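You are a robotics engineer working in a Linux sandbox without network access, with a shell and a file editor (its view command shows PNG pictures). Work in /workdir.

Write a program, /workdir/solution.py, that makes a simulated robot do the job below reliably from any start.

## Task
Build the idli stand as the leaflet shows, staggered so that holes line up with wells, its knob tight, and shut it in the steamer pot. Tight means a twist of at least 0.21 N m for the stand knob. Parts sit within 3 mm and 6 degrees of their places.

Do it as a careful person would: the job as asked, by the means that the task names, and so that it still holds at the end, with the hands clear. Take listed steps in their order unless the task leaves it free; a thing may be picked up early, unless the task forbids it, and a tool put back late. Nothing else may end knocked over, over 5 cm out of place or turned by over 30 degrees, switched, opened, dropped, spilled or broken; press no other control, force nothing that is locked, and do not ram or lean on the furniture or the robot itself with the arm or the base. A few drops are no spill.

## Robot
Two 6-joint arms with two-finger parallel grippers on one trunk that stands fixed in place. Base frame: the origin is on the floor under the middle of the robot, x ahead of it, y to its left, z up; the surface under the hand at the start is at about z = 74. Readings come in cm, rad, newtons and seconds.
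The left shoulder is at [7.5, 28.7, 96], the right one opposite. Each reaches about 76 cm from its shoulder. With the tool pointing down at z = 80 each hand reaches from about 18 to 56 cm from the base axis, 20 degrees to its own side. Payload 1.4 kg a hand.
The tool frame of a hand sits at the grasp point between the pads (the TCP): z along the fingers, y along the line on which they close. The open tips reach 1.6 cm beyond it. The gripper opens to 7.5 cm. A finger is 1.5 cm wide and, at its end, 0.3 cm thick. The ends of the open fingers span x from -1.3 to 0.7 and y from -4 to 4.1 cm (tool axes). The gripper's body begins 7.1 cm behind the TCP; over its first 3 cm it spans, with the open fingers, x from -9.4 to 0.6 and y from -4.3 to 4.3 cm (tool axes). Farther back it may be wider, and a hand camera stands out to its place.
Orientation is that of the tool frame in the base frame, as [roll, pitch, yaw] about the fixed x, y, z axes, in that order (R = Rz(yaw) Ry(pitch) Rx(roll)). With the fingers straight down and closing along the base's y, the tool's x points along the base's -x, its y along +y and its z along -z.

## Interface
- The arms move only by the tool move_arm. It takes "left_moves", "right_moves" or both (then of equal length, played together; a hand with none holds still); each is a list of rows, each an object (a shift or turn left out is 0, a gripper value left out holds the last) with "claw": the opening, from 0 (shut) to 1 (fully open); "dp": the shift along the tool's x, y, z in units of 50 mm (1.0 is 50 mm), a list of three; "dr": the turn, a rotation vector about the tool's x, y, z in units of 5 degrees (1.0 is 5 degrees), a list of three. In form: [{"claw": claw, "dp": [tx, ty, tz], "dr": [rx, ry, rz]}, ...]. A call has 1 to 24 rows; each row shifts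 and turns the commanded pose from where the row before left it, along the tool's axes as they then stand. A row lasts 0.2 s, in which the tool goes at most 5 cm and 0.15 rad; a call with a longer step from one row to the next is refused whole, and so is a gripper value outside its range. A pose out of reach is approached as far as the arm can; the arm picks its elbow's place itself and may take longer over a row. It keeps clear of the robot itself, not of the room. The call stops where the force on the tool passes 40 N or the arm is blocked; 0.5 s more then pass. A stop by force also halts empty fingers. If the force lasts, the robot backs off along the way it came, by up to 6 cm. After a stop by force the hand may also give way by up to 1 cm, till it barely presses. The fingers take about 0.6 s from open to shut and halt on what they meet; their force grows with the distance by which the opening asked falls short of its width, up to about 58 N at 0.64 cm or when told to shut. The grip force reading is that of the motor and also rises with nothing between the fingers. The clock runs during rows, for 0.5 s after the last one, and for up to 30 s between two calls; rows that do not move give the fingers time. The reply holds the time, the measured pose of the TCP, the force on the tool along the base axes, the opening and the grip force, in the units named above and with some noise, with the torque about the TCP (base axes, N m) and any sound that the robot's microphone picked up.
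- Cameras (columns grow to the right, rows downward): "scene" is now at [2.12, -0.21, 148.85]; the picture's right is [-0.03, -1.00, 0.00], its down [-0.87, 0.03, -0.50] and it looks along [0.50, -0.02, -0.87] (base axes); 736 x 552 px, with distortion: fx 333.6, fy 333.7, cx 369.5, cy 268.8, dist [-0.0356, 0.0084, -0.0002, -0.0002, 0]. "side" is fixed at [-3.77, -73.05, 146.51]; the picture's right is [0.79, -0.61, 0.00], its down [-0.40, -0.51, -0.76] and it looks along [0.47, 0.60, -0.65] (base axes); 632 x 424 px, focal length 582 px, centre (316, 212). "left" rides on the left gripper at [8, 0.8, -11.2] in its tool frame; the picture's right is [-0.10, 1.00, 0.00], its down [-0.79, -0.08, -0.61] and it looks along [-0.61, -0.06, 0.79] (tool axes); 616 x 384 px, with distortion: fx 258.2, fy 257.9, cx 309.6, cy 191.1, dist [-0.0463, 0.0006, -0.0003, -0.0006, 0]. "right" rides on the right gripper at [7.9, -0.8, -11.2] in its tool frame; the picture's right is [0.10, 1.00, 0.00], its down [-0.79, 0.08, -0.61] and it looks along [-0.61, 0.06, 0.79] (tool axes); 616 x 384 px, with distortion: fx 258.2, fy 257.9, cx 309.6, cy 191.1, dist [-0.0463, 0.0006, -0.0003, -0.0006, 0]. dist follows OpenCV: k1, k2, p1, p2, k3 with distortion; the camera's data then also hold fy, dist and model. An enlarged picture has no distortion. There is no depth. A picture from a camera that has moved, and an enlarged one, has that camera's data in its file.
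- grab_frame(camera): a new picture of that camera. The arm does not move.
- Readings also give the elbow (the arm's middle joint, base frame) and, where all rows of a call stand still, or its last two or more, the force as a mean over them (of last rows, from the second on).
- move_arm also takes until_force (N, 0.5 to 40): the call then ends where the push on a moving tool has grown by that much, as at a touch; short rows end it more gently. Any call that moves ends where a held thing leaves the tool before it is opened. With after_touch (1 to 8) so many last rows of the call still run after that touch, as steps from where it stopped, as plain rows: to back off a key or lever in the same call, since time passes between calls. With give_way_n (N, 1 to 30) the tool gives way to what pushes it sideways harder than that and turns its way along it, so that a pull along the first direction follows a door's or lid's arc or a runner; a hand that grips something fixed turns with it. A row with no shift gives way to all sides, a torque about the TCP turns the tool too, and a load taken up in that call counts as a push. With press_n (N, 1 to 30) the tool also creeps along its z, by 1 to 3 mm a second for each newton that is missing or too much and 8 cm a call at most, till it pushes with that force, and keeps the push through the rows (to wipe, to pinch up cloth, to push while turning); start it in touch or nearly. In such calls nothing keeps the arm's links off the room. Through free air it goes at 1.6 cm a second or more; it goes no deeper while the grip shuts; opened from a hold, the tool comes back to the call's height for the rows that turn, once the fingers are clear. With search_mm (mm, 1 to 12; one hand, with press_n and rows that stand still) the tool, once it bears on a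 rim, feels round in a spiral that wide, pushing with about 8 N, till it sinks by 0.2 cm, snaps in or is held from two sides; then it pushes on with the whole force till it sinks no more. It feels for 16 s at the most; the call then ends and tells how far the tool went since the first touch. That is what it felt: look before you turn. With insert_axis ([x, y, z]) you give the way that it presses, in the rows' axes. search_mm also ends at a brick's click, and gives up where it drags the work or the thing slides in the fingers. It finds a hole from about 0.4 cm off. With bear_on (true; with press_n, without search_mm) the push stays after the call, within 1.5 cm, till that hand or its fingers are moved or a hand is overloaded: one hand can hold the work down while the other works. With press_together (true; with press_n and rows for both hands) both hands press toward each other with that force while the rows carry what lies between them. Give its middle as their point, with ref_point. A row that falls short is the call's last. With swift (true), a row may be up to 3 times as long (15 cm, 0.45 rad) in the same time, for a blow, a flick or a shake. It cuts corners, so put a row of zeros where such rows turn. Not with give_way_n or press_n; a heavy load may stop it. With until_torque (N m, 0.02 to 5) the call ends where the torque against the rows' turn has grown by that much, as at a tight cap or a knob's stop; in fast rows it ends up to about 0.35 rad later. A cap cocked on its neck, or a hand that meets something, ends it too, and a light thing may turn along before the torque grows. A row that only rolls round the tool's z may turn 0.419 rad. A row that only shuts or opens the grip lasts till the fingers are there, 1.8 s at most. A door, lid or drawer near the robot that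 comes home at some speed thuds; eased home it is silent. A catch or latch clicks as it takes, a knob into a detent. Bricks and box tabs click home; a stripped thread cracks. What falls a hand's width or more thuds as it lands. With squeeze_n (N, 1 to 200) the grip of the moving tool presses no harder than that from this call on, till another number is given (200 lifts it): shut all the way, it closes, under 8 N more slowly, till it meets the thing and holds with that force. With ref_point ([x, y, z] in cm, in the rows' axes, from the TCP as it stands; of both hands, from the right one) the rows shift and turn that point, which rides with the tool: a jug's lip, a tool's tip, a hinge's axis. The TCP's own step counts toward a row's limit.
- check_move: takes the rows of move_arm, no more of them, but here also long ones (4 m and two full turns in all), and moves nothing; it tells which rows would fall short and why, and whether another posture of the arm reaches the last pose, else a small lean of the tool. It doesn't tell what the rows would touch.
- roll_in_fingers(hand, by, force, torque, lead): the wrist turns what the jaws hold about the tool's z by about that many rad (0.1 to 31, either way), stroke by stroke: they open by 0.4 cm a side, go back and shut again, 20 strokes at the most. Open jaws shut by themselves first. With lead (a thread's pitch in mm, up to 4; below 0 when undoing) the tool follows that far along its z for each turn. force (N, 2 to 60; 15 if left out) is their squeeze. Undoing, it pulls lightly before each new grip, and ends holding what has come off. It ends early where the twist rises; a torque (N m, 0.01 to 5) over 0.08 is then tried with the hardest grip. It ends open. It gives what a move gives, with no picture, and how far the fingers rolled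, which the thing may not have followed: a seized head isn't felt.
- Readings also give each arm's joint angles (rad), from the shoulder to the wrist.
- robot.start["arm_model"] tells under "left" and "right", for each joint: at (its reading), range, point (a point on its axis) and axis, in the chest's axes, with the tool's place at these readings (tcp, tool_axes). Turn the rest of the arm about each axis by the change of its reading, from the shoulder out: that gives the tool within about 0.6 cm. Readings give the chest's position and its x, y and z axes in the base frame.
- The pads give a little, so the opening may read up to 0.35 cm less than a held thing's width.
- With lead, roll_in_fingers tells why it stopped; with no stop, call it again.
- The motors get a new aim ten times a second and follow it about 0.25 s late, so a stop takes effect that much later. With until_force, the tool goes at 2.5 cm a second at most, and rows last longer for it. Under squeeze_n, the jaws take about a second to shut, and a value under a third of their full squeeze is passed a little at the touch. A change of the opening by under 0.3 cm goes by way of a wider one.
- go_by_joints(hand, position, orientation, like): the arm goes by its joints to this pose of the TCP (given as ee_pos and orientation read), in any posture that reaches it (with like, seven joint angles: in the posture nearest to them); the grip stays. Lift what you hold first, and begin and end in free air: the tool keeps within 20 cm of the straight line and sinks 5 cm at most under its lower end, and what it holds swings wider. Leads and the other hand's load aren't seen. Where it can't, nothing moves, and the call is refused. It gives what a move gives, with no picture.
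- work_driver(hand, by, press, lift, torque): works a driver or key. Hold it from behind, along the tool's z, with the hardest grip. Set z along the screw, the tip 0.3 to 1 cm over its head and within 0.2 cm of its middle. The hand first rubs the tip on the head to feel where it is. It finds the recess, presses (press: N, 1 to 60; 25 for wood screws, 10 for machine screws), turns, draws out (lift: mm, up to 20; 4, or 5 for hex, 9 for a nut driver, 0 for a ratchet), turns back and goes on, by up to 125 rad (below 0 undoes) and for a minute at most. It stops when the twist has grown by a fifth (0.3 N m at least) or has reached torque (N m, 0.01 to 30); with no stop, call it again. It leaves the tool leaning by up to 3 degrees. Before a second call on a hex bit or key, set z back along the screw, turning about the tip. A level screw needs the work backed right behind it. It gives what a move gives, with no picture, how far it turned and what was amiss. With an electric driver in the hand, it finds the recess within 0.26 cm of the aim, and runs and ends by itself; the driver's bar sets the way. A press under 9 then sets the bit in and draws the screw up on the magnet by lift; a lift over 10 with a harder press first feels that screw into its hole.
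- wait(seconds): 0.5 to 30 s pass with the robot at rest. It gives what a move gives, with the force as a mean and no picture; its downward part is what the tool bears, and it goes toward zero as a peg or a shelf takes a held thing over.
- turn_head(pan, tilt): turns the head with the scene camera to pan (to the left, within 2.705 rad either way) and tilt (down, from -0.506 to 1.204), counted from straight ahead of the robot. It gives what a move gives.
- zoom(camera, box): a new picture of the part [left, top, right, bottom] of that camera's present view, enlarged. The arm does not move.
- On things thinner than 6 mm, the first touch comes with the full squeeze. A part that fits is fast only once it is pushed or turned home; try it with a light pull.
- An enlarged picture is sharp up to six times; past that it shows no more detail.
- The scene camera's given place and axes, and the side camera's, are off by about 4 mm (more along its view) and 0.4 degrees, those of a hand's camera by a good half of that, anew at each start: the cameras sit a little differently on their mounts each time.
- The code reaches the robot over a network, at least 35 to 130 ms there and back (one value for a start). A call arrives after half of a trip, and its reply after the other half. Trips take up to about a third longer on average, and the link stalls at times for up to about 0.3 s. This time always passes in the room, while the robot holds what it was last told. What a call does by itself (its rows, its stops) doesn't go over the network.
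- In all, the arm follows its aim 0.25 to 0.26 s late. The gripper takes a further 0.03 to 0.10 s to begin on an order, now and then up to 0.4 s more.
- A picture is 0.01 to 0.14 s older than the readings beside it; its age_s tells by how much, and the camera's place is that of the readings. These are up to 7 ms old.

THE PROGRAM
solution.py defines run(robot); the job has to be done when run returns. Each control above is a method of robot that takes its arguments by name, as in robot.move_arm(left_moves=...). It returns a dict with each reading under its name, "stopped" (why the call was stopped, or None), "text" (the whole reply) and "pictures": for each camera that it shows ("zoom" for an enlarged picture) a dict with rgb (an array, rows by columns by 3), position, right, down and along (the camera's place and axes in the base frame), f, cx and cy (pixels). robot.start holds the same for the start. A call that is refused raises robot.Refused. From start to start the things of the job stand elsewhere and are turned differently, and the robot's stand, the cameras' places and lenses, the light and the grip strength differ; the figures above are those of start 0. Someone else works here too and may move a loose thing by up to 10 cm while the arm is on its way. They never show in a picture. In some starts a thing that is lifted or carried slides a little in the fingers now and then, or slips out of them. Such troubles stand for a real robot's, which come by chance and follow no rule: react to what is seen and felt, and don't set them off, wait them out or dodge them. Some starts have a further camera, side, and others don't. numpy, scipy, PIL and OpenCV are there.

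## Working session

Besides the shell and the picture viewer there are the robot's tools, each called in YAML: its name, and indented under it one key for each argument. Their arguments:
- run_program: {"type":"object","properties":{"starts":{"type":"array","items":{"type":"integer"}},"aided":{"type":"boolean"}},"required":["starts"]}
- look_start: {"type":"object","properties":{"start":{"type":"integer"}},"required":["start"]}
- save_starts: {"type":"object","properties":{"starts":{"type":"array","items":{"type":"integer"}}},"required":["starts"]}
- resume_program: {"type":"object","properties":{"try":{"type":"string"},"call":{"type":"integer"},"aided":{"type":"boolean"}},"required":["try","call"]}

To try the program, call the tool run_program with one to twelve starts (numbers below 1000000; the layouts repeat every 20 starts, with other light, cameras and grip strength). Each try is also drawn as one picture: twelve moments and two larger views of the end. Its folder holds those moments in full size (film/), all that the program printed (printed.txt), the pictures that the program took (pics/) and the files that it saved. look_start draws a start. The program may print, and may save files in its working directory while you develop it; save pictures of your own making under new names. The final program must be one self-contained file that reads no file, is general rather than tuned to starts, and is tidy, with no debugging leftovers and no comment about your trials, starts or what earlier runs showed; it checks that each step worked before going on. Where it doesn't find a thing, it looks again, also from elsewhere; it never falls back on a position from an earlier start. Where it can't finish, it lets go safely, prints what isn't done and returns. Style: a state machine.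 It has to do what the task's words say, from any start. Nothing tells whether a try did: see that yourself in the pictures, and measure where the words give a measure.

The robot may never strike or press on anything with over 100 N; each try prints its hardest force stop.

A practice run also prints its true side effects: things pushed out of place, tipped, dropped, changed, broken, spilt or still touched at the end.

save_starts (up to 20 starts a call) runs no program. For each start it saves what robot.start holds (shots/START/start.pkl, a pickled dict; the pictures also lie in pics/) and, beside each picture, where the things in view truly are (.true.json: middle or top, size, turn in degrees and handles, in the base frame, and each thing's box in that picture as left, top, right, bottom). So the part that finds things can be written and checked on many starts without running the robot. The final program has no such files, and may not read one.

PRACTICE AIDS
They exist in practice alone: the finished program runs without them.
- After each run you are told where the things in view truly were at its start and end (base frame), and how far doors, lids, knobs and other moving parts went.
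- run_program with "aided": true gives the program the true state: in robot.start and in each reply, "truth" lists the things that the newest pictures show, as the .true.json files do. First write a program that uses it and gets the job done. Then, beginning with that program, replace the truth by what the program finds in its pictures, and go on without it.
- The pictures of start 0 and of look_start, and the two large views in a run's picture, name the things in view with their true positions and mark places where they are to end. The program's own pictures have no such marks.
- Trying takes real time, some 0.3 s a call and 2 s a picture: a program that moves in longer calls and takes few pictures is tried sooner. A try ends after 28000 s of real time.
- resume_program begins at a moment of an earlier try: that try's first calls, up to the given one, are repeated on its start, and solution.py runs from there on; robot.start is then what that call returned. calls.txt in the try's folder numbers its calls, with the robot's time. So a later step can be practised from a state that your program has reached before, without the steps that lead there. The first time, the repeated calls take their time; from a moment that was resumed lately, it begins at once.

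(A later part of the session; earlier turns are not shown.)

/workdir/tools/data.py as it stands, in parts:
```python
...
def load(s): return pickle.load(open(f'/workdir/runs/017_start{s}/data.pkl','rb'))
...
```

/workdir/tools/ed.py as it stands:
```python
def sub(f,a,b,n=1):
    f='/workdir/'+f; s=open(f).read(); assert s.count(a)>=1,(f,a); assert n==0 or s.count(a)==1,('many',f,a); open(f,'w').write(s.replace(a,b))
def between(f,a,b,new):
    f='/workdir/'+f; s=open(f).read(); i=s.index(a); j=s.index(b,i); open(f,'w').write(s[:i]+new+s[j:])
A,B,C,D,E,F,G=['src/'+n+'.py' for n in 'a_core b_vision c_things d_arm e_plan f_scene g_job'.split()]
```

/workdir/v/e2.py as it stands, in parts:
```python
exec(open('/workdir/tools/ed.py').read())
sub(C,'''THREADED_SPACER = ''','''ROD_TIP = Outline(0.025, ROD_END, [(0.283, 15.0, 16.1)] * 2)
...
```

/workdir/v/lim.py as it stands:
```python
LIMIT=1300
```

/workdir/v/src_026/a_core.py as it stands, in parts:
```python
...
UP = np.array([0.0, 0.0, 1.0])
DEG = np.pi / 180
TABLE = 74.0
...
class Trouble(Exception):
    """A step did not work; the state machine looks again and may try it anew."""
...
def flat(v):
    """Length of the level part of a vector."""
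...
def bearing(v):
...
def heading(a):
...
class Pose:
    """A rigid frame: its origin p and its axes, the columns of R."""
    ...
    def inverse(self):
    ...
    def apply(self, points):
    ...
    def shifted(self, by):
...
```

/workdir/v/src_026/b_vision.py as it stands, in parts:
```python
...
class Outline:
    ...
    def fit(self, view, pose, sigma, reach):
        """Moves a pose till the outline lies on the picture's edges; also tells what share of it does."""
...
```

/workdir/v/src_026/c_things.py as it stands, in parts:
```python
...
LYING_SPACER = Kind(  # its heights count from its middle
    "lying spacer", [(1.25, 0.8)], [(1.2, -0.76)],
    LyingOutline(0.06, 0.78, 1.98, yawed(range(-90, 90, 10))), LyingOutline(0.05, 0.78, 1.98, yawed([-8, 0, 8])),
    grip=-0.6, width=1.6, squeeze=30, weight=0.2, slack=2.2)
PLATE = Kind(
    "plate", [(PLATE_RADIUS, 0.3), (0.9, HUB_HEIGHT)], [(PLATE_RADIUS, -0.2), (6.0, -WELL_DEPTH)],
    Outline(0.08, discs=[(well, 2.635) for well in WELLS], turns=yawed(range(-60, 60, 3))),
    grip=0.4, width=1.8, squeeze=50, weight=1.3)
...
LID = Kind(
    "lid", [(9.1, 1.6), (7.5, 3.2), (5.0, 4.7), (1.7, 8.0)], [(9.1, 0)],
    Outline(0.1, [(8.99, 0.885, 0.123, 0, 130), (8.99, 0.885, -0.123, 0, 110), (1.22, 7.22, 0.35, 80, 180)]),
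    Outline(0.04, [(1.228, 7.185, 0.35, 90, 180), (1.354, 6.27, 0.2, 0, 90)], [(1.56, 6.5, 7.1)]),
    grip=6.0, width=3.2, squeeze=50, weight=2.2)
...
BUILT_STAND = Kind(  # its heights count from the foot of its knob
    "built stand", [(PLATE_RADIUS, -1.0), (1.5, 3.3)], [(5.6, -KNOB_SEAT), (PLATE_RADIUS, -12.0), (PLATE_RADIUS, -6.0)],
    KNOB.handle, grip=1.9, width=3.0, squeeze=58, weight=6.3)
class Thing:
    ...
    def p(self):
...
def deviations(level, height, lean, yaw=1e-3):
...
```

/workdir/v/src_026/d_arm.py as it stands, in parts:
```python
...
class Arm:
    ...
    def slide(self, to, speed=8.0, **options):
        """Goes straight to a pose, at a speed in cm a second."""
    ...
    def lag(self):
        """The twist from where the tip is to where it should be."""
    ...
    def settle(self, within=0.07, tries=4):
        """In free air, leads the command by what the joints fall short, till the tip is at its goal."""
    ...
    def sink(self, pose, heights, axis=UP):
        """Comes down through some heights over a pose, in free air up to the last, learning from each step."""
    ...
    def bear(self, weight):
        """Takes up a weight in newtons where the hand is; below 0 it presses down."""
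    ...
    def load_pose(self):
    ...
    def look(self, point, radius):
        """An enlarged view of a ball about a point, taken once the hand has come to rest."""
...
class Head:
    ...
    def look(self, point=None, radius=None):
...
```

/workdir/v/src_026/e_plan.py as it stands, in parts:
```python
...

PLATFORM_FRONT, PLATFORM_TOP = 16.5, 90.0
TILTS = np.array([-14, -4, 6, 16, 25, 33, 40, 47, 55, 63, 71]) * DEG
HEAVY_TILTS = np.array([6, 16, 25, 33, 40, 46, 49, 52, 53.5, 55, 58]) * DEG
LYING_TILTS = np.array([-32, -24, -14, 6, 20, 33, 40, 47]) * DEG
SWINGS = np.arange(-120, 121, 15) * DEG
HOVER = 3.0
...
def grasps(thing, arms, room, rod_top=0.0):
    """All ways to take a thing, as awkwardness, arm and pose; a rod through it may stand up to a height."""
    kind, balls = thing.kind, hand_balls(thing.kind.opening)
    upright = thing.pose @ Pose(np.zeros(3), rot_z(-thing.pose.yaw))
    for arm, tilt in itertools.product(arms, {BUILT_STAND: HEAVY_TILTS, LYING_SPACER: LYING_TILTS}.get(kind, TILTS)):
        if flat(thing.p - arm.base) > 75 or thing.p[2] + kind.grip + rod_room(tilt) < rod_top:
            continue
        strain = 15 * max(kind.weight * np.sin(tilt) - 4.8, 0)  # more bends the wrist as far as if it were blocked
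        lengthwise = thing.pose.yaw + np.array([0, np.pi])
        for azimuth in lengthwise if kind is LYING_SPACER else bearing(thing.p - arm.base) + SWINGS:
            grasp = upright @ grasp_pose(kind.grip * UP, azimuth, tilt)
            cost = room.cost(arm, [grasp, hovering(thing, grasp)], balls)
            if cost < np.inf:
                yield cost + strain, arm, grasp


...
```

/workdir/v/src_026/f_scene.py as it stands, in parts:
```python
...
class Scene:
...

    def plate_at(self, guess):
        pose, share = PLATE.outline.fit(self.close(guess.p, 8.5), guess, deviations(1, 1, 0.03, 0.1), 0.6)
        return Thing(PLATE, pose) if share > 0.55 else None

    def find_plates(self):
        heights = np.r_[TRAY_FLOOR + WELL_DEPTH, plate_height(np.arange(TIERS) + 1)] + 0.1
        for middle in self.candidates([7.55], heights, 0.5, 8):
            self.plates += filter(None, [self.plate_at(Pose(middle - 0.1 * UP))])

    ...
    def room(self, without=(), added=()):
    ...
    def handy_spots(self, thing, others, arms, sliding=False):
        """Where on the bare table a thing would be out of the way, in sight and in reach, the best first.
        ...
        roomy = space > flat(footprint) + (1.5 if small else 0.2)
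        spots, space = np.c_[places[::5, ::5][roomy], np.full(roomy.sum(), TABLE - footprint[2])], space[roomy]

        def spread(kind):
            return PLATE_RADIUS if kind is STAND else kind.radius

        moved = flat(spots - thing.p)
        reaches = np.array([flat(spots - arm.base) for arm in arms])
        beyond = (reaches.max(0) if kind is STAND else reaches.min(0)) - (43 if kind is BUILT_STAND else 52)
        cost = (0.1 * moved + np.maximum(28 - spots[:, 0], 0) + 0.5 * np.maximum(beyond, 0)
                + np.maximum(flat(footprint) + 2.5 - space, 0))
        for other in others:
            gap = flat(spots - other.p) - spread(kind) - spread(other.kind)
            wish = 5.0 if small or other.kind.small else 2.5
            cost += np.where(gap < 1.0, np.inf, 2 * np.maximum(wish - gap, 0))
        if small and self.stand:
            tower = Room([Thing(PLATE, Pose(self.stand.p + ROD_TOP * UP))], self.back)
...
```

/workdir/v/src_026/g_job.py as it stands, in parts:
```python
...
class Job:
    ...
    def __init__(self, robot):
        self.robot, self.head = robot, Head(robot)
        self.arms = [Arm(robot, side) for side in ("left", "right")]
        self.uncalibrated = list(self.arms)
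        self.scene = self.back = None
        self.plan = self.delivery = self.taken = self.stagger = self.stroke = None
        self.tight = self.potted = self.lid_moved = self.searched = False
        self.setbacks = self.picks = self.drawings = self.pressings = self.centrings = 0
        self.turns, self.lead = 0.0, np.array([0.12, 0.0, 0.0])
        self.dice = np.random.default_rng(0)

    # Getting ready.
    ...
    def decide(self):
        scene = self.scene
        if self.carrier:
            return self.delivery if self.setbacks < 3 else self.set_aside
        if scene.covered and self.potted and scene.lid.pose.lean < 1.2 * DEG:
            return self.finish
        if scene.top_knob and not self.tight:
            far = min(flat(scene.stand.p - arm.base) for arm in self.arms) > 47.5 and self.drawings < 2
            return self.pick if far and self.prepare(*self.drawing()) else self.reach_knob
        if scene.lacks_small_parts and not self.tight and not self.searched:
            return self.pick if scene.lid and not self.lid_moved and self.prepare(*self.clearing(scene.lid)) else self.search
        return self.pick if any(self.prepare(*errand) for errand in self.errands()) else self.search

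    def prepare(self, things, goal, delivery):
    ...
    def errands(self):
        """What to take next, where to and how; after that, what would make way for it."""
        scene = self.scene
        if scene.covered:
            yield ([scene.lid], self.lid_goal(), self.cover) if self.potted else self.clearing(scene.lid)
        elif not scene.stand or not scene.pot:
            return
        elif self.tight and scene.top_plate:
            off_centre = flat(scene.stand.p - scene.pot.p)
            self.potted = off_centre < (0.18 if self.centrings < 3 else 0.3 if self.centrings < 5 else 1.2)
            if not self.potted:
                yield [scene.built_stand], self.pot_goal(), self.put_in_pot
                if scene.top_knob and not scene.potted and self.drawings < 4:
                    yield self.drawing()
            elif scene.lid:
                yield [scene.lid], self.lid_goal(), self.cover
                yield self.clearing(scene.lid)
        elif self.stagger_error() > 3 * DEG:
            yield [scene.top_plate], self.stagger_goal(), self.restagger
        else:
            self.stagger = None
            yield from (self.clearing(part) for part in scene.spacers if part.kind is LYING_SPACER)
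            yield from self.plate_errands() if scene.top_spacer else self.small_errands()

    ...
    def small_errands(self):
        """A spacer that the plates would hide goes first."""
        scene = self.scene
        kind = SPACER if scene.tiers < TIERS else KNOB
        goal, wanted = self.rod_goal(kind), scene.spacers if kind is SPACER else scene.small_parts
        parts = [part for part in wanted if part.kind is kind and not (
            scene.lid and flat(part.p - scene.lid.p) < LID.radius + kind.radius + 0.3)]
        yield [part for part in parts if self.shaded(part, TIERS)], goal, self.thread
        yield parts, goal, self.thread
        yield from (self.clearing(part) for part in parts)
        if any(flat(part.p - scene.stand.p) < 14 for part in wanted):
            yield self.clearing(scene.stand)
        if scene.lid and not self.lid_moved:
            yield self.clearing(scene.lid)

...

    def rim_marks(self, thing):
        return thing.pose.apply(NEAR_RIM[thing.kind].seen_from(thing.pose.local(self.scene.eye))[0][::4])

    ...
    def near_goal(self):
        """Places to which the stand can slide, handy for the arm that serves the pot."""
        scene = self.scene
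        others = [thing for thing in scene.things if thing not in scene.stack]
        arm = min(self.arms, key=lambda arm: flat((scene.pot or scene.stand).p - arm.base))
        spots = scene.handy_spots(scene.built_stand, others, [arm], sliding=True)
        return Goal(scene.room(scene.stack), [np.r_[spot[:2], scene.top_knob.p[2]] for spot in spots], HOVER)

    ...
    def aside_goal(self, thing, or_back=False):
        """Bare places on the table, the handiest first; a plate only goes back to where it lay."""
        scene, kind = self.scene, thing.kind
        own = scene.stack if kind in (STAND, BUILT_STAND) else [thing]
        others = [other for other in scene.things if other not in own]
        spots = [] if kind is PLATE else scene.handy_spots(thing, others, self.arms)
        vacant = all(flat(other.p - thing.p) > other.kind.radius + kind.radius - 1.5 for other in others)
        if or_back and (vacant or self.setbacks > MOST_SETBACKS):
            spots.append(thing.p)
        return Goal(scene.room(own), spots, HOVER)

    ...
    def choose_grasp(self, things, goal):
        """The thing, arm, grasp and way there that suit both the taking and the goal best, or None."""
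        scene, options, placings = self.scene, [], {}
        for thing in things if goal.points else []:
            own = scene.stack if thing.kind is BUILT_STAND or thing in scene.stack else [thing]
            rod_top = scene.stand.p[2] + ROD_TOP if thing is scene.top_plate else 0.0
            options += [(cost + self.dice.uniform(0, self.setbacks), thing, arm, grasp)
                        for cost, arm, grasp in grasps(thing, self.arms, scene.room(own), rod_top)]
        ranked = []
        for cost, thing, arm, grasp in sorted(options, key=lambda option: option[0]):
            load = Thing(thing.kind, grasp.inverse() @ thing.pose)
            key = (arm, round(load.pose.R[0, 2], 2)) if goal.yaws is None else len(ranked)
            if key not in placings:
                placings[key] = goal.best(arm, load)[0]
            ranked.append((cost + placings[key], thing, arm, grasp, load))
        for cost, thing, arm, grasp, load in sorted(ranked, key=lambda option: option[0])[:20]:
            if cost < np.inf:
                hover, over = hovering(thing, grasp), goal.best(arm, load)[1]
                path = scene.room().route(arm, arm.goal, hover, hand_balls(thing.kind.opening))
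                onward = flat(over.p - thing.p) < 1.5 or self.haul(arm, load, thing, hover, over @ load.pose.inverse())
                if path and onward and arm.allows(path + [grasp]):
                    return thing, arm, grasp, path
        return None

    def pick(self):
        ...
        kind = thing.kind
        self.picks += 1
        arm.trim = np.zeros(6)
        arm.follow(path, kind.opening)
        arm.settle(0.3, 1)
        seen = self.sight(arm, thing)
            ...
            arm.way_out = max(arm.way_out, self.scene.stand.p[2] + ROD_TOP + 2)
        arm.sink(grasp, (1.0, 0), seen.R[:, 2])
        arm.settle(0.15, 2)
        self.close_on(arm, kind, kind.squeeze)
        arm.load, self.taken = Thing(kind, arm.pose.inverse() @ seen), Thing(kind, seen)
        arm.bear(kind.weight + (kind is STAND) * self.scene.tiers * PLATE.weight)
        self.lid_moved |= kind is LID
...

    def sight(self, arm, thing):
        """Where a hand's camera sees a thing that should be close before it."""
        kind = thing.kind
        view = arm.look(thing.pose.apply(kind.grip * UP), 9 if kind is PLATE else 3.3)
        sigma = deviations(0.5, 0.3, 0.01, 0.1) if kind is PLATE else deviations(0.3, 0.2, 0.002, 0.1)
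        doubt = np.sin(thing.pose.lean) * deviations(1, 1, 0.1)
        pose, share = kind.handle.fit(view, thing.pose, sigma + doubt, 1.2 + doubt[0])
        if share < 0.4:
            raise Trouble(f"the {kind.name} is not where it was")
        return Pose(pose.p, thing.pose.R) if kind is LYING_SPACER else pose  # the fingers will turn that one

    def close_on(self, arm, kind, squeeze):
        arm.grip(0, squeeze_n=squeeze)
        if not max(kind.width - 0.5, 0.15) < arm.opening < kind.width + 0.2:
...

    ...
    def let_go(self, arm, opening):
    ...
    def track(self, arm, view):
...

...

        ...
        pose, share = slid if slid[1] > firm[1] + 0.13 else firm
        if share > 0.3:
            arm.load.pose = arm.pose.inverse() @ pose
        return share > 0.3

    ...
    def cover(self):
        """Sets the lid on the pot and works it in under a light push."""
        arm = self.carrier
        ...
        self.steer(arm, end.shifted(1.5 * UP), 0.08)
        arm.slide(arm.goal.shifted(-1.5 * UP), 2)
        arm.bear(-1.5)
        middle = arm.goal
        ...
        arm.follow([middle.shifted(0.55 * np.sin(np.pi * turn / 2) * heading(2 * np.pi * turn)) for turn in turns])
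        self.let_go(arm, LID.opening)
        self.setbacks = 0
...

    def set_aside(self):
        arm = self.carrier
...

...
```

```bash
cd /workdir && cat v/p4.py; sed -i 's/02[0-9]_/026_/; s/runs\/025/runs\/026/' v/p4.py; python3 v/p4.py | cut -c1-220; sed -n 633,680p runs/026_start157/log.txt | cut -c1-180
```

```text
import re,glob,numpy as np
np.set_printoptions(precision=2,suppress=True,linewidth=200)
for f in sorted(glob.glob('runs/02[2345]*/log.txt')):
    L=open(f).read().split('\n'); cur=None; rows=[]; 
    for l in L:
        if l.startswith('== '):
            st=l.split()[1]
            if st=='reach_knob': rows.append([]); 
            cur=st
        m=re.match(r'    sight plate \[(.*?)\] off \[(.*?)\]',l)
        if m and cur in('reach_knob','screw','tighten'): rows[-1].append(np.array(m.group(2).split(),float))
        m=re.match(r'    turn (-\d\d+) ',l)
        if m and cur=='screw': ang=m.group(1)
    for r in rows:
        if len(r)>2:
            r=np.array(r); d=np.hypot(r[2:,0],r[2:,1])
            print(f.split('/')[1],ang,'first',r[0],'second',r[1],'n',len(d),'off',' '.join('%.1f'%x for x in d))
022_start63 -160 first [-0.47 -0.    0.58] second [ 0.38 -0.17 -0.54] n 15 off 0.4 0.4 0.3 0.3 0.3 0.3 0.2 0.3 0.3 0.3 0.3 0.4 0.4 0.4 0.1
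022_start65 -160 first [ 0.08 -0.12 -0.15] second [ 0.07 -0.04  0.02] n 15 off 0.1 0.1 0.2 0.2 0.2 0.2 0.1 0.2 0.2 0.1 0.2 0.2 0.5 0.4 0.3
022_start66 -180 first [-0.04 -0.26 -0.28] second [0.02 0.08 0.  ] n 12 off 0.1 0.1 0.2 0.1 0.2 0.2 0.2 0.2 0.2 0.2 0.1 0.2
022_start67 -180 first [-0.13 -0.06 -0.05] second [0.09 0.08 0.04] n 12 off 0.1 0.1 0.0 0.1 0.1 0.2 0.2 0.3 0.3 0.4 0.4 0.7
022_start76 -180 first [ 0.04 -0.13  0.41] second [ 0.05  0.02 -0.01] n 12 off 0.1 0.1 0.2 0.2 0.3 0.3 0.4 0.5 0.5 0.6 0.6 0.4
024_start102 -150 first [ 0.07 -0.19 -0.18] second [ 0.11  0.01 -0.01] n 16 off 0.1 0.1 0.1 0.1 0.1 0.1 0.2 0.1 0.1 0.2 0.2 0.1 0.1 0.1 0.5 0.3
024_start104 -160 first [ 0.   -0.05 -0.2 ] second [ 0.09 -0.06  0.03] n 15 off 0.1 0.2 0.1 0.2 0.2 0.2 0.3 0.3 0.2 0.3 0.3 0.3 0.4 0.2 0.3
024_start110 -180 first [ 0.01 -0.02 -0.13] second [-0.18  0.15  0.04] n 12 off 0.3 0.3 0.4 0.4 0.4 0.4 0.4 0.4 0.4 0.4 0.4 1.6
024_start110 -180 first [-0.01  0.02 -0.14] second [-0.15  0.11  0.08] n 1 off 0.5
024_start119 -180 first [ 0.01 -0.21 -0.33] second [ 0.    0.08 -0.04] n 12 off 0.1 0.1 0.0 0.0 0.1 0.2 0.2 0.1 0.2 0.1 0.2 0.3
024_start133 -180 first [ 0.01 -0.1  -0.06] second [-0.02  0.23  0.01] n 12 off 0.2 0.1 0.1 0.1 0.1 0.1 0.1 0.1 0.1 0.1 0.2 0.4
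025_start120 -160 first [ 0.08 -0.28 -0.16] second [-0.01  0.09 -0.02] n 14 off 0.3 0.3 0.3 0.4 0.4 0.5 0.5 0.5 0.5 0.5 0.5 0.3 0.6 0.8
025_start121 -180 first [-0.04 -0.23 -0.18] second [-0.02  0.15  0.02] n 12 off 0.1 0.0 0.0 0.1 0.1 0.2 0.2 0.2 0.3 0.2 0.3 0.1
025_start123 -160 first [-0.06 -0.04  0.12] second [-0.08 -0.19  0.04] n 15 off 0.2 0.2 0.2 0.2 0.3 0.3 0.3 0.3 0.2 0.3 0.3 0.2 0.4 0.3 0.4
025_start125 -160 first [-0.04 -0.3   0.14] second [-0.06  0.06 -0.05] n 15 off 0.1 0.1 0.1 0.1 0.1 0.0 0.0 0.1 0.1 0.2 0.2 0.2 0.6 0.3 0.3
025_start126 -180 first [-0.03 -0.24 -0.25] second [-0.01  0.09  0.01] n 12 off 0.1 0.1 0.1 0.1 0.1 0.1 0.1 0.1 0.1 0.1 0.1 0.1
025_start127 -180 first [-0.05 -0.01 -0.08] second [-0.03  0.07  0.05] n 12 off 0.3 0.5 0.5 0.6 0.6 0.6 0.5 0.3 0.2 0.2 0.2 0.4
025_start129 -180 first [ 0.06 -0.14 -0.11] second [-0.02  0.06 -0.05] n 12 off 0.0 0.0 0.0 0.0 0.1 0.1 0.1 0.1 0.2 0.2 0.2 0.3
025_start132 -180 first [-0.38  0.03  0.49] second [ 0.45 -0.05 -0.54] n 12 off 0.4 0.4 0.4 0.4 0.4 0.4 0.3 0.3 0.3 0.3 0.2 0.7
025_start134 -180 first [-0.07  0.01  0.28] second [ 0.05 -0.12 -0.02] n 12 off 0.3 0.6 0.7 0.7 0.6 0.5 0.5 0.4 0.5 0.4 0.3 0.6
025_start136 -180 first [ 0.14 -0.2   0.35] second [ 0.01  0.03 -0.06] n 12 off 0.1 0.2 0.2 0.3 0.4 0.4 0.5 0.6 0.6 0.8 0.9 0.8
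025_start136 -180 first [-0.16 -0.14  1.06] second [ 0.25 -0.04 -0.67] n 1 off 0.2
025_start136 -180 first [ 0.02 -0.18  0.74] second [ 0.14  0.01 -0.38] n 1 off 0.6
025_start138 -180 first [-0.29 -0.22 -0.18] second [0.2  0.03 0.05] n 12 off 0.2 0.2 0.2 0.2 0.2 0.2 0.2 0.3 0.4 0.4 0.3 0.6
025_start153 -180 first [-0.04 -0.09 -0.06] second [0.17 0.05 0.04] n 13 off 0.2 0.3 0.4 0.6 0.5 0.3 0.3 0.4 0.5 0.8 0.6 0.4 0.9
== screw call 729 t 739 real 2049 cpu 77
    turn -150 730 [ 47.53 -10.88  90.5 ] lag [ 0.01 -0.06  0.1   0.28  0.12 -1.08] F [-4.7 -4.3 -0.5] T [0.09 0.12 0.16]
    release 731 opening 5.24 [ 47.47 -10.92  90.6 ] lag [ 0.07 -0.03 -0.    0.1  -0.1  -0.15] F [-2.7 -0.7 -0.2] T [-0.01  0.    0.04]
    turn 150 732 [ 47.13 -11.38  90.56] lag [ 0.16 -0.05  0.04  0.09 -0.08  0.14] F [3.8 2.  0.9] T [-0.08 -0.05 -0.06]
      fit PLATE.outline pic 733 moved [ 0.22  0.22 -0.13] lean 0.1 yaw -31 share 0.76
    sight plate [ 47.7  -11.01  87.26] off [ 0.22  0.22 -0.13] 
    settle 735 [ 47.95 -11.23  90.43] lag [-0.2  -0.04  0.13 -0.08  0.42 -0.09] F [-3.6 -0.7 -1.2] T [-0.05 -0.03  0.01] trim [ 0.42 -0.21  0.2 ]
    grip 736 opening 2.82 [ 47.73 -11.31  90.73] lag [ 0.02  0.04 -0.16 -0.2   0.14 -0.16] F [-0.6  0.3 -0.1] T [-0.07  0.01 -0.01]
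== screw call 736 t 755 real 2093 cpu 77
    turn -150 737 [ 47.67 -11.47  90.71] lag [-0.29  0.41 -0.15  1.14  0.64 -0.92] F [-5.6 -4.5  0.4] T [-0.12  0.05  0.24]
    release 738 opening 5.20 [ 47.58 -11.09  90.54] lag [-0.2   0.03  0.03  0.25  0.17 -0.18] F [-1.   0.  -0.6] T [-0.06 -0.01  0.06]
    turn 150 739 [ 47.7  -11.43  90.51] lag [-0.21  0.01  0.05 -0.17  0.25  0.01] F [8.9 2.9 2.4] T [-0.08  0.05 -0.06]
      fit PLATE.outline pic 740 moved [ 0.23 -0.39  0.56] lean 0.3 yaw -67 share 0.24
== recover call 740 t 766 real 2123 cpu 78 the plate is not where it was
    bear 0.0 740 [ 47.66 -11.51  90.46] lag [-0.17  0.1   0.1  -0.08 -0.01  0.  ] F [8.9 2.9 2.4] T [-0.08  0.05 -0.06]
    release 741 opening 6.70 [ 47.72 -11.32  90.47] lag [-0.23 -0.1   0.09 -0.07  0.32 -0.08] F [ 1.5 -0.4 -0.3] T [0.03 0.03 0.  ]
    slide 742 [ 47.75 -11.34  93.67] lag [-0.27 -0.08  0.12  0.16  0.2   0.01] F [7.9 2.5 1.3] T [-0.09  0.02 -0.08]
== look call 742 t 769 real 2126 cpu 78
    state at call 744
    scene tiers 4 top_spacer False covered False plates 0 spacers 0 knob False
       plate [ 47.83 -11.66  87.5 ] yaw -57 lean 0.1
       knob [ 47.83 -11.65  88.74] yaw -0 lean 0.0
== reach_knob call 753 t 778 real 2154 cpu 79
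    settle 754 [ 47.5  -11.51  93.67] lag [ 0.09 -0.26  0.13  0.33 -0.02  0.27] F [1.7 1.2 1.7] T [-0.01  0.01 -0.05] trim [0. 0. 0.]
      fit PLATE.outline pic 755 moved [ 0.06 -0.14 -0.23] lean 0.5 yaw -57 share 0.78
    sight plate [ 47.89 -11.8   87.27] off [ 0.06 -0.14 -0.23] 
    slide 756 [ 47.48 -11.68  90.54] lag [ 0.14 -0.16  0.14  0.34 -0.26  0.11] F [3.9 1.5 1.9] T [ 0.    0.04 -0.03]
    turn 75 757 [ 47.59 -11.8   90.39] lag [ 0.31 -0.19  0.29  0.42 -0.47  0.29] F [-8.1 -2.  -2.1] T [ 0.02 -0.09 -0.05]
      fit PLATE.outline pic 758 moved [ 0.07 -0.06 -0.14] lean 0.1 yaw -57 share 0.71
    sight plate [ 47.93 -11.8   87.24] off [ 0.07 -0.06 -0.14] 
    settle 759 [ 48.11 -11.87  90.51] lag [-0.13 -0.19  0.03 -0.05  0.27 -0.17] F [6.8 1.8 2.7] T [-0.11  0.04  0.03] trim [ 0.35 -0.14  0.13]
    grip 760 opening 2.86 [ 47.99 -11.93  90.46] lag [-0.01 -0.13  0.08 -0.12 -0.06 -0.03] F [1.4 0.5 0.3] T [-0.01  0.16  0.06]
== screw call 760 t 792 real 2174 cpu 79
    turn -150 761 [ 47.7  -11.58  90.44] lag [-0.02  0.03  0.1   0.51  0.26 -0.87] F [-6.7 -5.5  1. ] T [ 0.01 -0.03  0.22]
    release 762 opening 5.16 [ 47.69 -11.67  90.25] lag [-0.01  0.12  0.29  0.46 -0.13 -0.54] F [-1.3 -1.6 -1.1] T [-0.01 -0.02  0.04]
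    turn 150 763 [ 47.91 -11.87  90.38] lag [ 0.01 -0.12  0.16 -0.04  0.16 -0.05] F [-10.9  -2.7  -3.4] T [-0.03 -0.05 -0.08]
      fit PLATE.outline pic 764 moved [ 0.05 -0.05 -0.14] lean 0.2 yaw -86 share 0.74
    sight plate [ 47.91 -11.78  87.25] off [ 0.05 -0.05 -0.14] 
    settle 764 [ 47.87 -11.96  90.4 ] lag [ 0.07 -0.09  0.15 -0.05  0.02 -0.14] F [-10.9  -2.7  -3.4] T [-0.03 -0.05 -0.08] trim [ 0.35 -0.14  0.13]
    grip 765 opening 2.85 [ 47.9  -11.86  90.37] lag [ 0.05 -0.19  0.18  0.02 -0.19 -0.21] F [-2.8 -1.6 -0.8] T [-0.02  0.01  0.03]
== tighten call 765 t 806 real 2206 cpu 79
    grip 766 opening 2.81 [ 47.9  -11.86  90.37] lag [ 0.05 -0.19  0.18  0.02 -0.19 -0.21] F [-3.  -0.9 -0.5] T [0.02 0.05 0.  ]
    bear -24.0 770 [ 47.83 -12.09  90.14] lag [ 0.12  0.05  0.41  0.34 -0.41 -0.03] F [-4.8 -0.8 19.9] T [ 0.02 -0.31  0.  ]
    turn -8 771 [ 47.54 -11.98  90.01] lag [ 0.37 -0.06  0.54  0.28 -0.63 -0.71] F [ 2.4 -0.3 23.1] T [0.07 0.21 0.33]
    turn -8 772 [ 47.65 -12.12  90.06] lag [ 0.23  0.08  0.49  0.19 -0.57 -1.31] F [-0.1 -1.3 21.7] T [ 0.18 -0.1   0.38]
    turn -8 773 [ 47.51 -11.99  89.94] lag [ 0.33 -0.05  0.6   0.25 -0.62 -1.55] F [ 1.8 -1.3 23.4] T [ 0.23 -0.02  0.39]
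    turn -8 774 [ 47.48 -11.98  89.95] lag [ 0.32 -0.05  0.6   0.07 -0.55 -2.13] F [ 3.1 -1.3 23.5] T [ 0.12 -0.09  0.52]
    bear 0.0 778 [ 47.81 -11.81  90.36] lag [-0.01 -0.21  0.19 -0.48  0.18 -0.73] F [-3.9 -0.6 -2.6] T [ 0.06 -0.19  0.12]
```

```bash
cd /workdir && sed -i 's/02\[2345\]\*/02[6-9]*/' v/p4.py; python3 v/p4.py | cut -c1-200
cat > v/e27.py <<'E'
exec(open('/workdir/tools/ed.py').read())
# platform margin, finer grid for small parts
sub(E,'PLATFORM_FRONT, PLATFORM_TOP = 16.5, 90.0\n','PLATFORM_FRONT, PLATFORM_TOP = 17.1, 90.4  # with the margin that the robot keeps from its own body\n')
sub(E,'LYING_TILTS = np.array','SMALL_TILTS = np.r_[TILTS, 51 * DEG]\nLYING_TILTS = np.array')
sub(E,'''    for arm, tilt in itertools.product(arms, {BUILT_STAND: HEAVY_TILTS, LYING_SPACER: LYING_TILTS}.get(kind, TILTS)):
''','''    tilts = {BUILT_STAND: HEAVY_TILTS, LYING_SPACER: LYING_TILTS}.get(kind, SMALL_TILTS if kind.small else TILTS)
    cramped = kind.small and thing.p[0] < PLATFORM_FRONT + 7
    swings = np.r_[SWINGS, SWINGS[1:] - 7.5 * DEG] if cramped else SWINGS
    for arm, tilt in itertools.product(arms, tilts):
''')
sub(E,'else bearing(thing.p - arm.base) + SWINGS:','else bearing(thing.p - arm.base) + swings:')
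sub(G,'if any(flat(part.p - scene.stand.p) < 14 for part in wanted):','if any(flat(part.p - scene.stand.p) < 22 for part in wanted):')
# sight
between(G,'    def sight(self, arm, thing):','    def close_on','''    def sight(self, arm, thing):
        """Where a hand's camera sees a thing that should be close before it; if need be it searches wider."""
        kind = thing.kind
        sigma = deviations(0.5, 0.3, 0.01, 0.1) if kind is PLATE else deviations(0.3, 0.2, 0.002, 0.1)
        for least, doubt in ((0.4, 0.0), (0.55, 1.4)):
            view = arm.look(thing.pose.apply(kind.grip * UP), (9 if kind is PLATE else 3.3) + doubt)
            loose = np.sin(thing.pose.lean) * deviations(1, 1, 0.1) + doubt * deviations(0.6, 0.3, 0, 0)
            pose, share = kind.handle.fit(view, thing.pose, sigma + loose, 1.2 + doubt + np.sin(thing.pose.lean))
            if share > least:
                return Pose(pose.p, thing.pose.R) if kind is LYING_SPACER else pose  # the fingers will turn that one
        raise Trouble(f"the {kind.name} is not where it was")

''')
sub(G,'''        self.picks += 1
        arm.trim''','''        self.picks += 1
        self.misses.append((arm, thing.p))
        arm.trim''')
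sub(G,'''        arm.sink(grasp, (1.0, 0), seen.R[:, 2])
''','''        arm.sink(grasp, (HOVER, 1.0, 0) if flat(seen.p - thing.p) > 0.8 else (1.0, 0), seen.R[:, 2])
''')
sub(G,'''        arm.load, self.taken = Thing(kind, arm.pose.inverse() @ seen), Thing(kind, seen)
''','''        self.misses.clear()
        if kind is LID:  # its dark knob looks smaller, and so farther down, than it is
            seen.p[2] = TABLE if seen.p[2] < TABLE + 0.15 and thing.pose.lean < 2 * DEG else seen.p[2] + 0.2
        arm.load, self.taken = Thing(kind, arm.pose.inverse() @ seen), Thing(kind, seen)
''')
sub(G,'''        self.dice = np.random.default_rng(0)
''','''        self.misses, self.dice = [], np.random.default_rng(0)
''')
sub(G,'''            options += [(cost + self.dice.uniform(0, self.setbacks), thing, arm, grasp)
                        for cost, arm, grasp in grasps(thing, self.arms, scene.room(own), rod_top)]
''','''            missed = [arm for arm, place in self.misses if flat(place - thing.p) < 1.5]
            arms = [arm for arm in self.arms if missed.count(arm) < 2]
            options += [(cost + self.dice.uniform(0, self.setbacks), thing, arm, grasp)
                        for cost, arm, grasp in grasps(thing, arms, scene.room(own), rod_top)]
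''')
sub(G,'''        return self.pick if any(self.prepare(*errand) for errand in self.errands()) else self.search
''','''        if any(self.prepare(*errand) for errand in self.errands()):
            return self.pick
        tried, self.misses = self.misses, []
        return self.decide if len(tried) > 1 else self.search
''')
sub(G,'''        spots = [] if kind is PLATE else scene.handy_spots(thing, others, self.arms)
''','''        arms = [self.nearest_arm(scene.stand)] if kind.small and scene.stand else self.arms
        spots = [] if kind is PLATE else scene.handy_spots(thing, others, arms)
''')
sub(G,'''        arm = min(self.arms, key=lambda arm: flat((scene.pot or scene.stand).p - arm.base))
        spots = scene.handy_spots(scene.built_stand, others, [arm], sliding=True)
''','''        spots = scene.handy_spots(scene.built_stand, others, [self.nearest_arm(scene.pot or scene.stand)], sliding=True)
''')
sub(G,'''    def rim_marks(self, thing):''','''    def nearest_arm(self, thing):
        return min(self.arms, key=lambda arm: flat(thing.p - arm.base))

    def rim_marks(self, thing):''')
sub(G,'''far = min(flat(scene.stand.p - arm.base) for arm in self.arms) > 47.5 and''','''far = flat(scene.stand.p - self.nearest_arm(scene.stand).base) > 47.5 and''')
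sub(F,'- (43 if kind is BUILT_STAND else 52)','- (43 if kind is BUILT_STAND else 48 if small else 52)')
# plates
sub(F,'''    def plate_at(self, guess):
''','''    def plate_at(self, guess, least=0.55):
''')
sub(F,'return Thing(PLATE, pose) if share > 0.55 else None','return Thing(PLATE, pose) if share > least else None')
sub(F,'[self.plate_at(Pose(middle - 0.1 * UP))]','[self.plate_at(Pose(middle - 0.1 * UP), 0.42)]')
# centring
sub(G,'''off_centre < (0.18 if self.centrings < 3 else 0.3 if self.centrings < 5 else 1.2)''','''off_centre < np.interp(self.centrings, (2, 4, 6, 7), (0.14, 0.2, 0.3, 1.2))''')
# lid
sub(G,'''        if share > 0.3:
            arm.load.pose''','''        if kind is LID:  # glare alters its apparent size, so the arm knows its height better than the picture
            sight = pose.p - view.pose.p
            pose = pose.shifted(0.8 * sight * (arm.load_pose.p[2] - pose.p[2]) / sight[2])
        if share > 0.3:
            arm.load.pose''')
sub(G,'''"""Sets the lid on the pot and works it in under a light push."""''','''"""Sets the lid on the pot; where it rests on the rim, it tries nearer and farther and keeps the deepest place."""''')
between(G,'''        arm.slide(arm.goal.shifted(-1.5 * UP), 2)
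        arm.bear(-1.5)''','''        self.let_go(arm, LID.opening)''','''        over, away, tries = arm.goal, heading(bearing(end.p - self.scene.eye)), []
        for offset in (0, -0.3, 0.3, -0.6, 0.6):
            tries.append((self.set_on_pot(arm, over.shifted(offset * away)), offset))
            if tries[-1][0] < 0.15:
                break
        else:
            self.set_on_pot(arm, over.shifted(min(tries)[1] * away))
''')
sub(G,'''    def set_aside(self):''','''    def set_on_pot(self, arm, over):
        """Lowers the lid from a pose over the pot under a light push; tells how far above its seat it stays."""
        if arm.weight < 0:
            arm.bear(LID.weight)
            arm.slide(over, 4)
            arm.settle(0.08)
        arm.slide(over.shifted(-1.5 * UP), 2)
        arm.bear(-1.5)
        return -arm.lag[2]

    def set_aside(self):''')
E
python3 v/e27.py && tools/build.sh v/lim.py tools/spy.py && cat v/reg.py tools/mock.py | head -90
```

```text
026_start142 -150 first [-0.09 -0.28  0.  ] second [ 0.15 -0.1  -0.28] n 16 off 0.2 0.2 0.2 0.2 0.2 0.2 0.2 0.2 0.2 0.2 0.2 0.2 0.2 0.1 0.3 0.6
026_start143 -160 first [-0.01  0.    0.09] second [-0.12 -0.22  0.02] n 15 off 0.2 0.2 0.3 0.3 0.3 0.3 0.3 0.3 0.3 0.3 0.3 0.3 0.5 0.8 0.7
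026_start144 -180 first [ 0.06 -0.16 -0.13] second [ 0.07 -0.04 -0.09] n 12 off 0.2 0.2 0.1 0.2 0.3 0.3 0.3 0.3 0.3 0.3 0.3 0.7
026_start150 -180 first [ 0.07 -0.09 -0.08] second [ 0.03 -0.11 -0.07] n 12 off 0.1 0.1 0.5 0.5 0.5 0.5 0.5 0.6 0.5 0.7 0.7 0.5
026_start151 -150 first [-0.04 -0.15 -0.36] second [-0.   -0.02 -0.17] n 16 off 0.0 0.0 0.0 0.0 0.1 0.1 0.1 0.1 0.1 0.1 0.1 0.1 0.1 0.2 0.2 0.0
026_start152 -180 first [-0.15  0.05 -0.01] second [ 0.09 -0.07 -0.  ] n 12 off 0.1 0.2 0.2 0.2 0.2 0.3 0.4 0.6 0.6 0.5 0.6 0.4
026_start155 -180 first [-0.02 -0.07 -0.08] second [ 0.    0.09 -0.04] n 12 off 0.1 0.1 0.1 0.1 0.1 0.1 0.1 0.2 0.2 0.2 0.3 0.3
026_start157 -150 first [ 0.07 -0.19 -0.19] second [ 0.08 -0.05 -0.08] n 15 off 0.1 0.1 0.0 0.1 0.1 0.1 0.1 0.1 0.2 0.1 0.2 0.3 0.4 0.9 0.3
026_start157 -150 first [ 0.06 -0.14 -0.23] second [ 0.07 -0.06 -0.14] n 1 off 0.1
026_start159 -160 first [ 0.02 -0.16 -0.39] second [ 0.06 -0.08 -0.16] n 15 off 0.1 0.1 0.2 0.2 0.2 0.2 0.2 0.2 0.3 0.3 0.3 0.4 0.4 0.2 0.4
026_start173 -160 first [-0.23 -0.14 -0.21] second [ 0.18  0.01 -0.06] n 15 off 0.3 0.3 0.3 0.4 0.5 0.5 0.5 0.6 0.6 0.7 0.8 0.8 0.7 1.0 0.8
exec(open('/workdir/tools/runlib.py').read())
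import gc,re
for n in sys.argv[1:]:
    if not os.path.exists(f'runs/{n}/dev.pkl'): continue
    R=Run(n); L=open(f'runs/{n}/log.txt').read().split('\n'); bad=0
    for c in R.dev['states']:
        i=L.index('    state at call %d'%c); old=L[i+1].strip()
        try:
            j=replay(R,c); sc=j.scene
            new=' '.join(map(str,('scene tiers', sc.tiers, 'top_spacer', sc.top_spacer, 'covered', sc.covered, 'plates', len(sc.plates), 'spacers', len(sc.spacers), 'knob', bool(sc.knob))))
        except Exception as e: new=repr(e)
        if new!=old: print(n,c,[(a,x,y) for a,x,y in zip(old.split()[:-1],old.split()[1:],new.split()[1:]) if x!=y] or new,[(t.kind.name,t.p.round(1)) for t in sc.small_parts],flush=True)
        del j; gc.collect()
    print(n,'done',len(R.dev['states']),flush=True)
"""logic test without pictures: perfect arm, perfect vision"""
exec(open('/workdir/tools/lib.py').read())
import time as _t, types
NAMES={'idli stand':STAND,'spacer sleeve':SPACER,'idli plate':PLATE,'stand knob':KNOB,'steamer lid':LID,'steamer pot':POT}
LY=43*DEG
class Refused(Exception): pass
class World:
    def __init__(s,n):
        s.start=pickle.load(open(f'/workdir/shots/{n}/start.pkl','rb')); s.Refused=Refused
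        T={}
        for f in glob.glob(f'/workdir/shots/{n}/pics/*.true.json'):
            for t in json.load(open(f))['things']: T[(t['name'],*t['centre'])]=t
        s.T=list(T.values())
        s.loose=[Thing(NAMES[t['name']],Pose([*t['centre'][:2],t['foot_top_z'][1]-HUB_HEIGHT if t['name']=='idli plate' else min(t['foot_top_z'][0],74.4)],rot_z((t['yaw']+30*(t['name']=='idli plate'))*DEG))) for t in s.T if t['name'] in NAMES]
        g=lambda k:[t for t in s.loose if t.kind is k]
        s.stand,s.pot,s.lid=g(STAND)[0],g(POT)[0],g(LID)[0]; s.lid.pose.p[2]=74
        s.missing=4-len(g(SPACER))
        for i in range(s.missing): s.loose.append(Thing(LYING_SPACER,Pose(s.lid.p+[3,2,.76],rot_z(LY))) if n==13 else Thing(SPACER,Pose(s.lid.p+[3,2,0])))
        s.on=[]; s.held={}; s.time=0; s.screwed=0; s.ev=[]; s.hook=None
        s.cmd={a:Pose(s.start[a+'_ee_pos'],Rotation.from_euler('xyz',s.start[a+'_orientation']).as_matrix()) for a in('left','right')}
        s.w={'left':7.5,'right':7.5}; s.gripknob=False; s.press=False
    def reply(s):
        r=dict(stopped=None,text='')
        for a,c in s.cmd.items():
            r.update({a+'_ee_pos':c.p,a+'_orientation':Rotation.from_matrix(c.R).as_euler('xyz'),a+'_gripper_width':s.w[a],a+'_force':[0,0,0],a+'_wrist_torque':[0,0,0.48 if s.job.arms[a=='right'].weight<-10 else 0.07],a+'_joint angles':[0]*7})
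        return r
    def turn_head(s,**k): pass
    def check_move(s,**k): return dict(text='ok')
    def move_arm(s,left_moves=None,right_moves=None,**k):
        a='left' if left_moves else 'right'; rows=left_moves or right_moves; arm=s.job.arms[a=='right']; s.time+=0.6+0.2*len(rows); assert len(rows)<=24
        for r in rows:
            dp=np.array(r.get('dp',[0,0,0.]))*5; dr=np.array(r.get('dr',[0,0,0.]))*5*DEG; assert np.linalg.norm(dp)<=5 and np.linalg.norm(dr)<=.15
            old=s.cmd[a]; s.cmd[a]=old@Pose(dp,from_rotvec(dr)); q=arm_joints(arm.base,s.cmd[a]); m=min((q-JOINT_LOW).min(),(JOINT_HIGH-q).min())
            if m<-0.01: s.ev.append('JOINT LIMIT %s %s'%(a,np.round(q,2)))
            tip=arm.true_tcp(s.cmd[a],arm.error)@Pose(TIP)
            if s.gripknob:
                d=-wrap(bearing(s.cmd[a].R[:,1])-bearing(old.R[:,1])); s.screwed+=d
                if s.screwed>12*np.pi:
                    for t in s.on: t.pose.R=rot_z(-d)@t.pose.R
            if 'claw' in r:
                s.time+=0.6
                if r['claw']==0 and a not in s.held:
                    c=[t for t in s.loose+s.on if t.kind is not POT and np.linalg.norm(t.pose.apply(t.kind.grip*UP)-tip.p)<1.3]
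                    t=c[0] if c else None; s.w[a]=t.kind.width-0.15 if t else 0
                    if t and t.kind is KNOB and t in s.on:
                        if s.job.tight or s.job.state_name=='pick': t=s.stand
                        else: s.gripknob=True; t=None
                    if t: s.held[a]=[(x,tip.inverse()@x.pose) for x in [t]+(s.on if t is s.stand else [])]
                elif r['claw']>0:
                    s.w[a]=r['claw']*7.5; s.gripknob=False
                    if a in s.held:
                        t=s.held.pop(a)[0][0]; z=t.p[2]
                        if t is s.stand:
                            f=74+0.4*(flat(t.p-s.pot.p)<1)
                            for x in [t]+s.on: x.pose.p[2]+=f-z
                        elif flat(t.p-s.stand.p)<0.4 and t is not s.lid:
                            if t not in s.on:
                                t.pose.p[2]=75.6+sum(x.kind.body[-1][1] for x in s.on); s.loose.remove(t); s.on.append(t)
                        elif t.kind is LYING_SPACER:
                            if abs(t.pose.R[2,0])>.8: t.kind=SPACER; t.pose=Pose([*t.p[:2],74]); s.ev.append('STOOD')
                        elif t.kind is not PLATE: t.pose.p[2]=74+14.7*(flat(t.p-s.pot.p)<1)
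                        else: t.pose.p[2]=75.4
                        t.pose.R=rot_z(t.pose.yaw)
                        s.ev.append('%s%s t%.0f drop%.1f%s'%(a[0],t.kind.name[:5],stance(arm,tip)[4]/DEG,z-t.p[2],'' if t in s.on or flat(t.p-s.pot.p)<1 else ' ASIDE%s'%np.round(t.p[:2])))
                        if s.hook: s.hook(s)
            if a in s.held:
                tp=arm.pose if False else tip
                for x,h in s.held[a]: x.pose=tp@h
        return s.reply()
Arm.most_press=lambda self,pose:24
Arm.aim_for=lambda self,pose,*a: arm_frames(self.base,self.joints_for(pose.nudged(self.trim)))[-1]
def scene_init(self,head,back=None):
    w=W; w.time+=4; self.back=back or 75; self.eye=np.array([2,0,149.]); self.overviews=[None]
    held=[x for h in w.held.values() for x,_ in h]; cp=lambda t:Thing(t.kind,Pose(t.p,t.pose.R)); L=[t for t in w.loose if t not in held]
    self.pot=cp(w.pot); self.lid=cp(w.lid) if w.lid in L else None; self.stand=cp(w.stand) if w.stand in L else None
    on=w.on if self.stand else []
```

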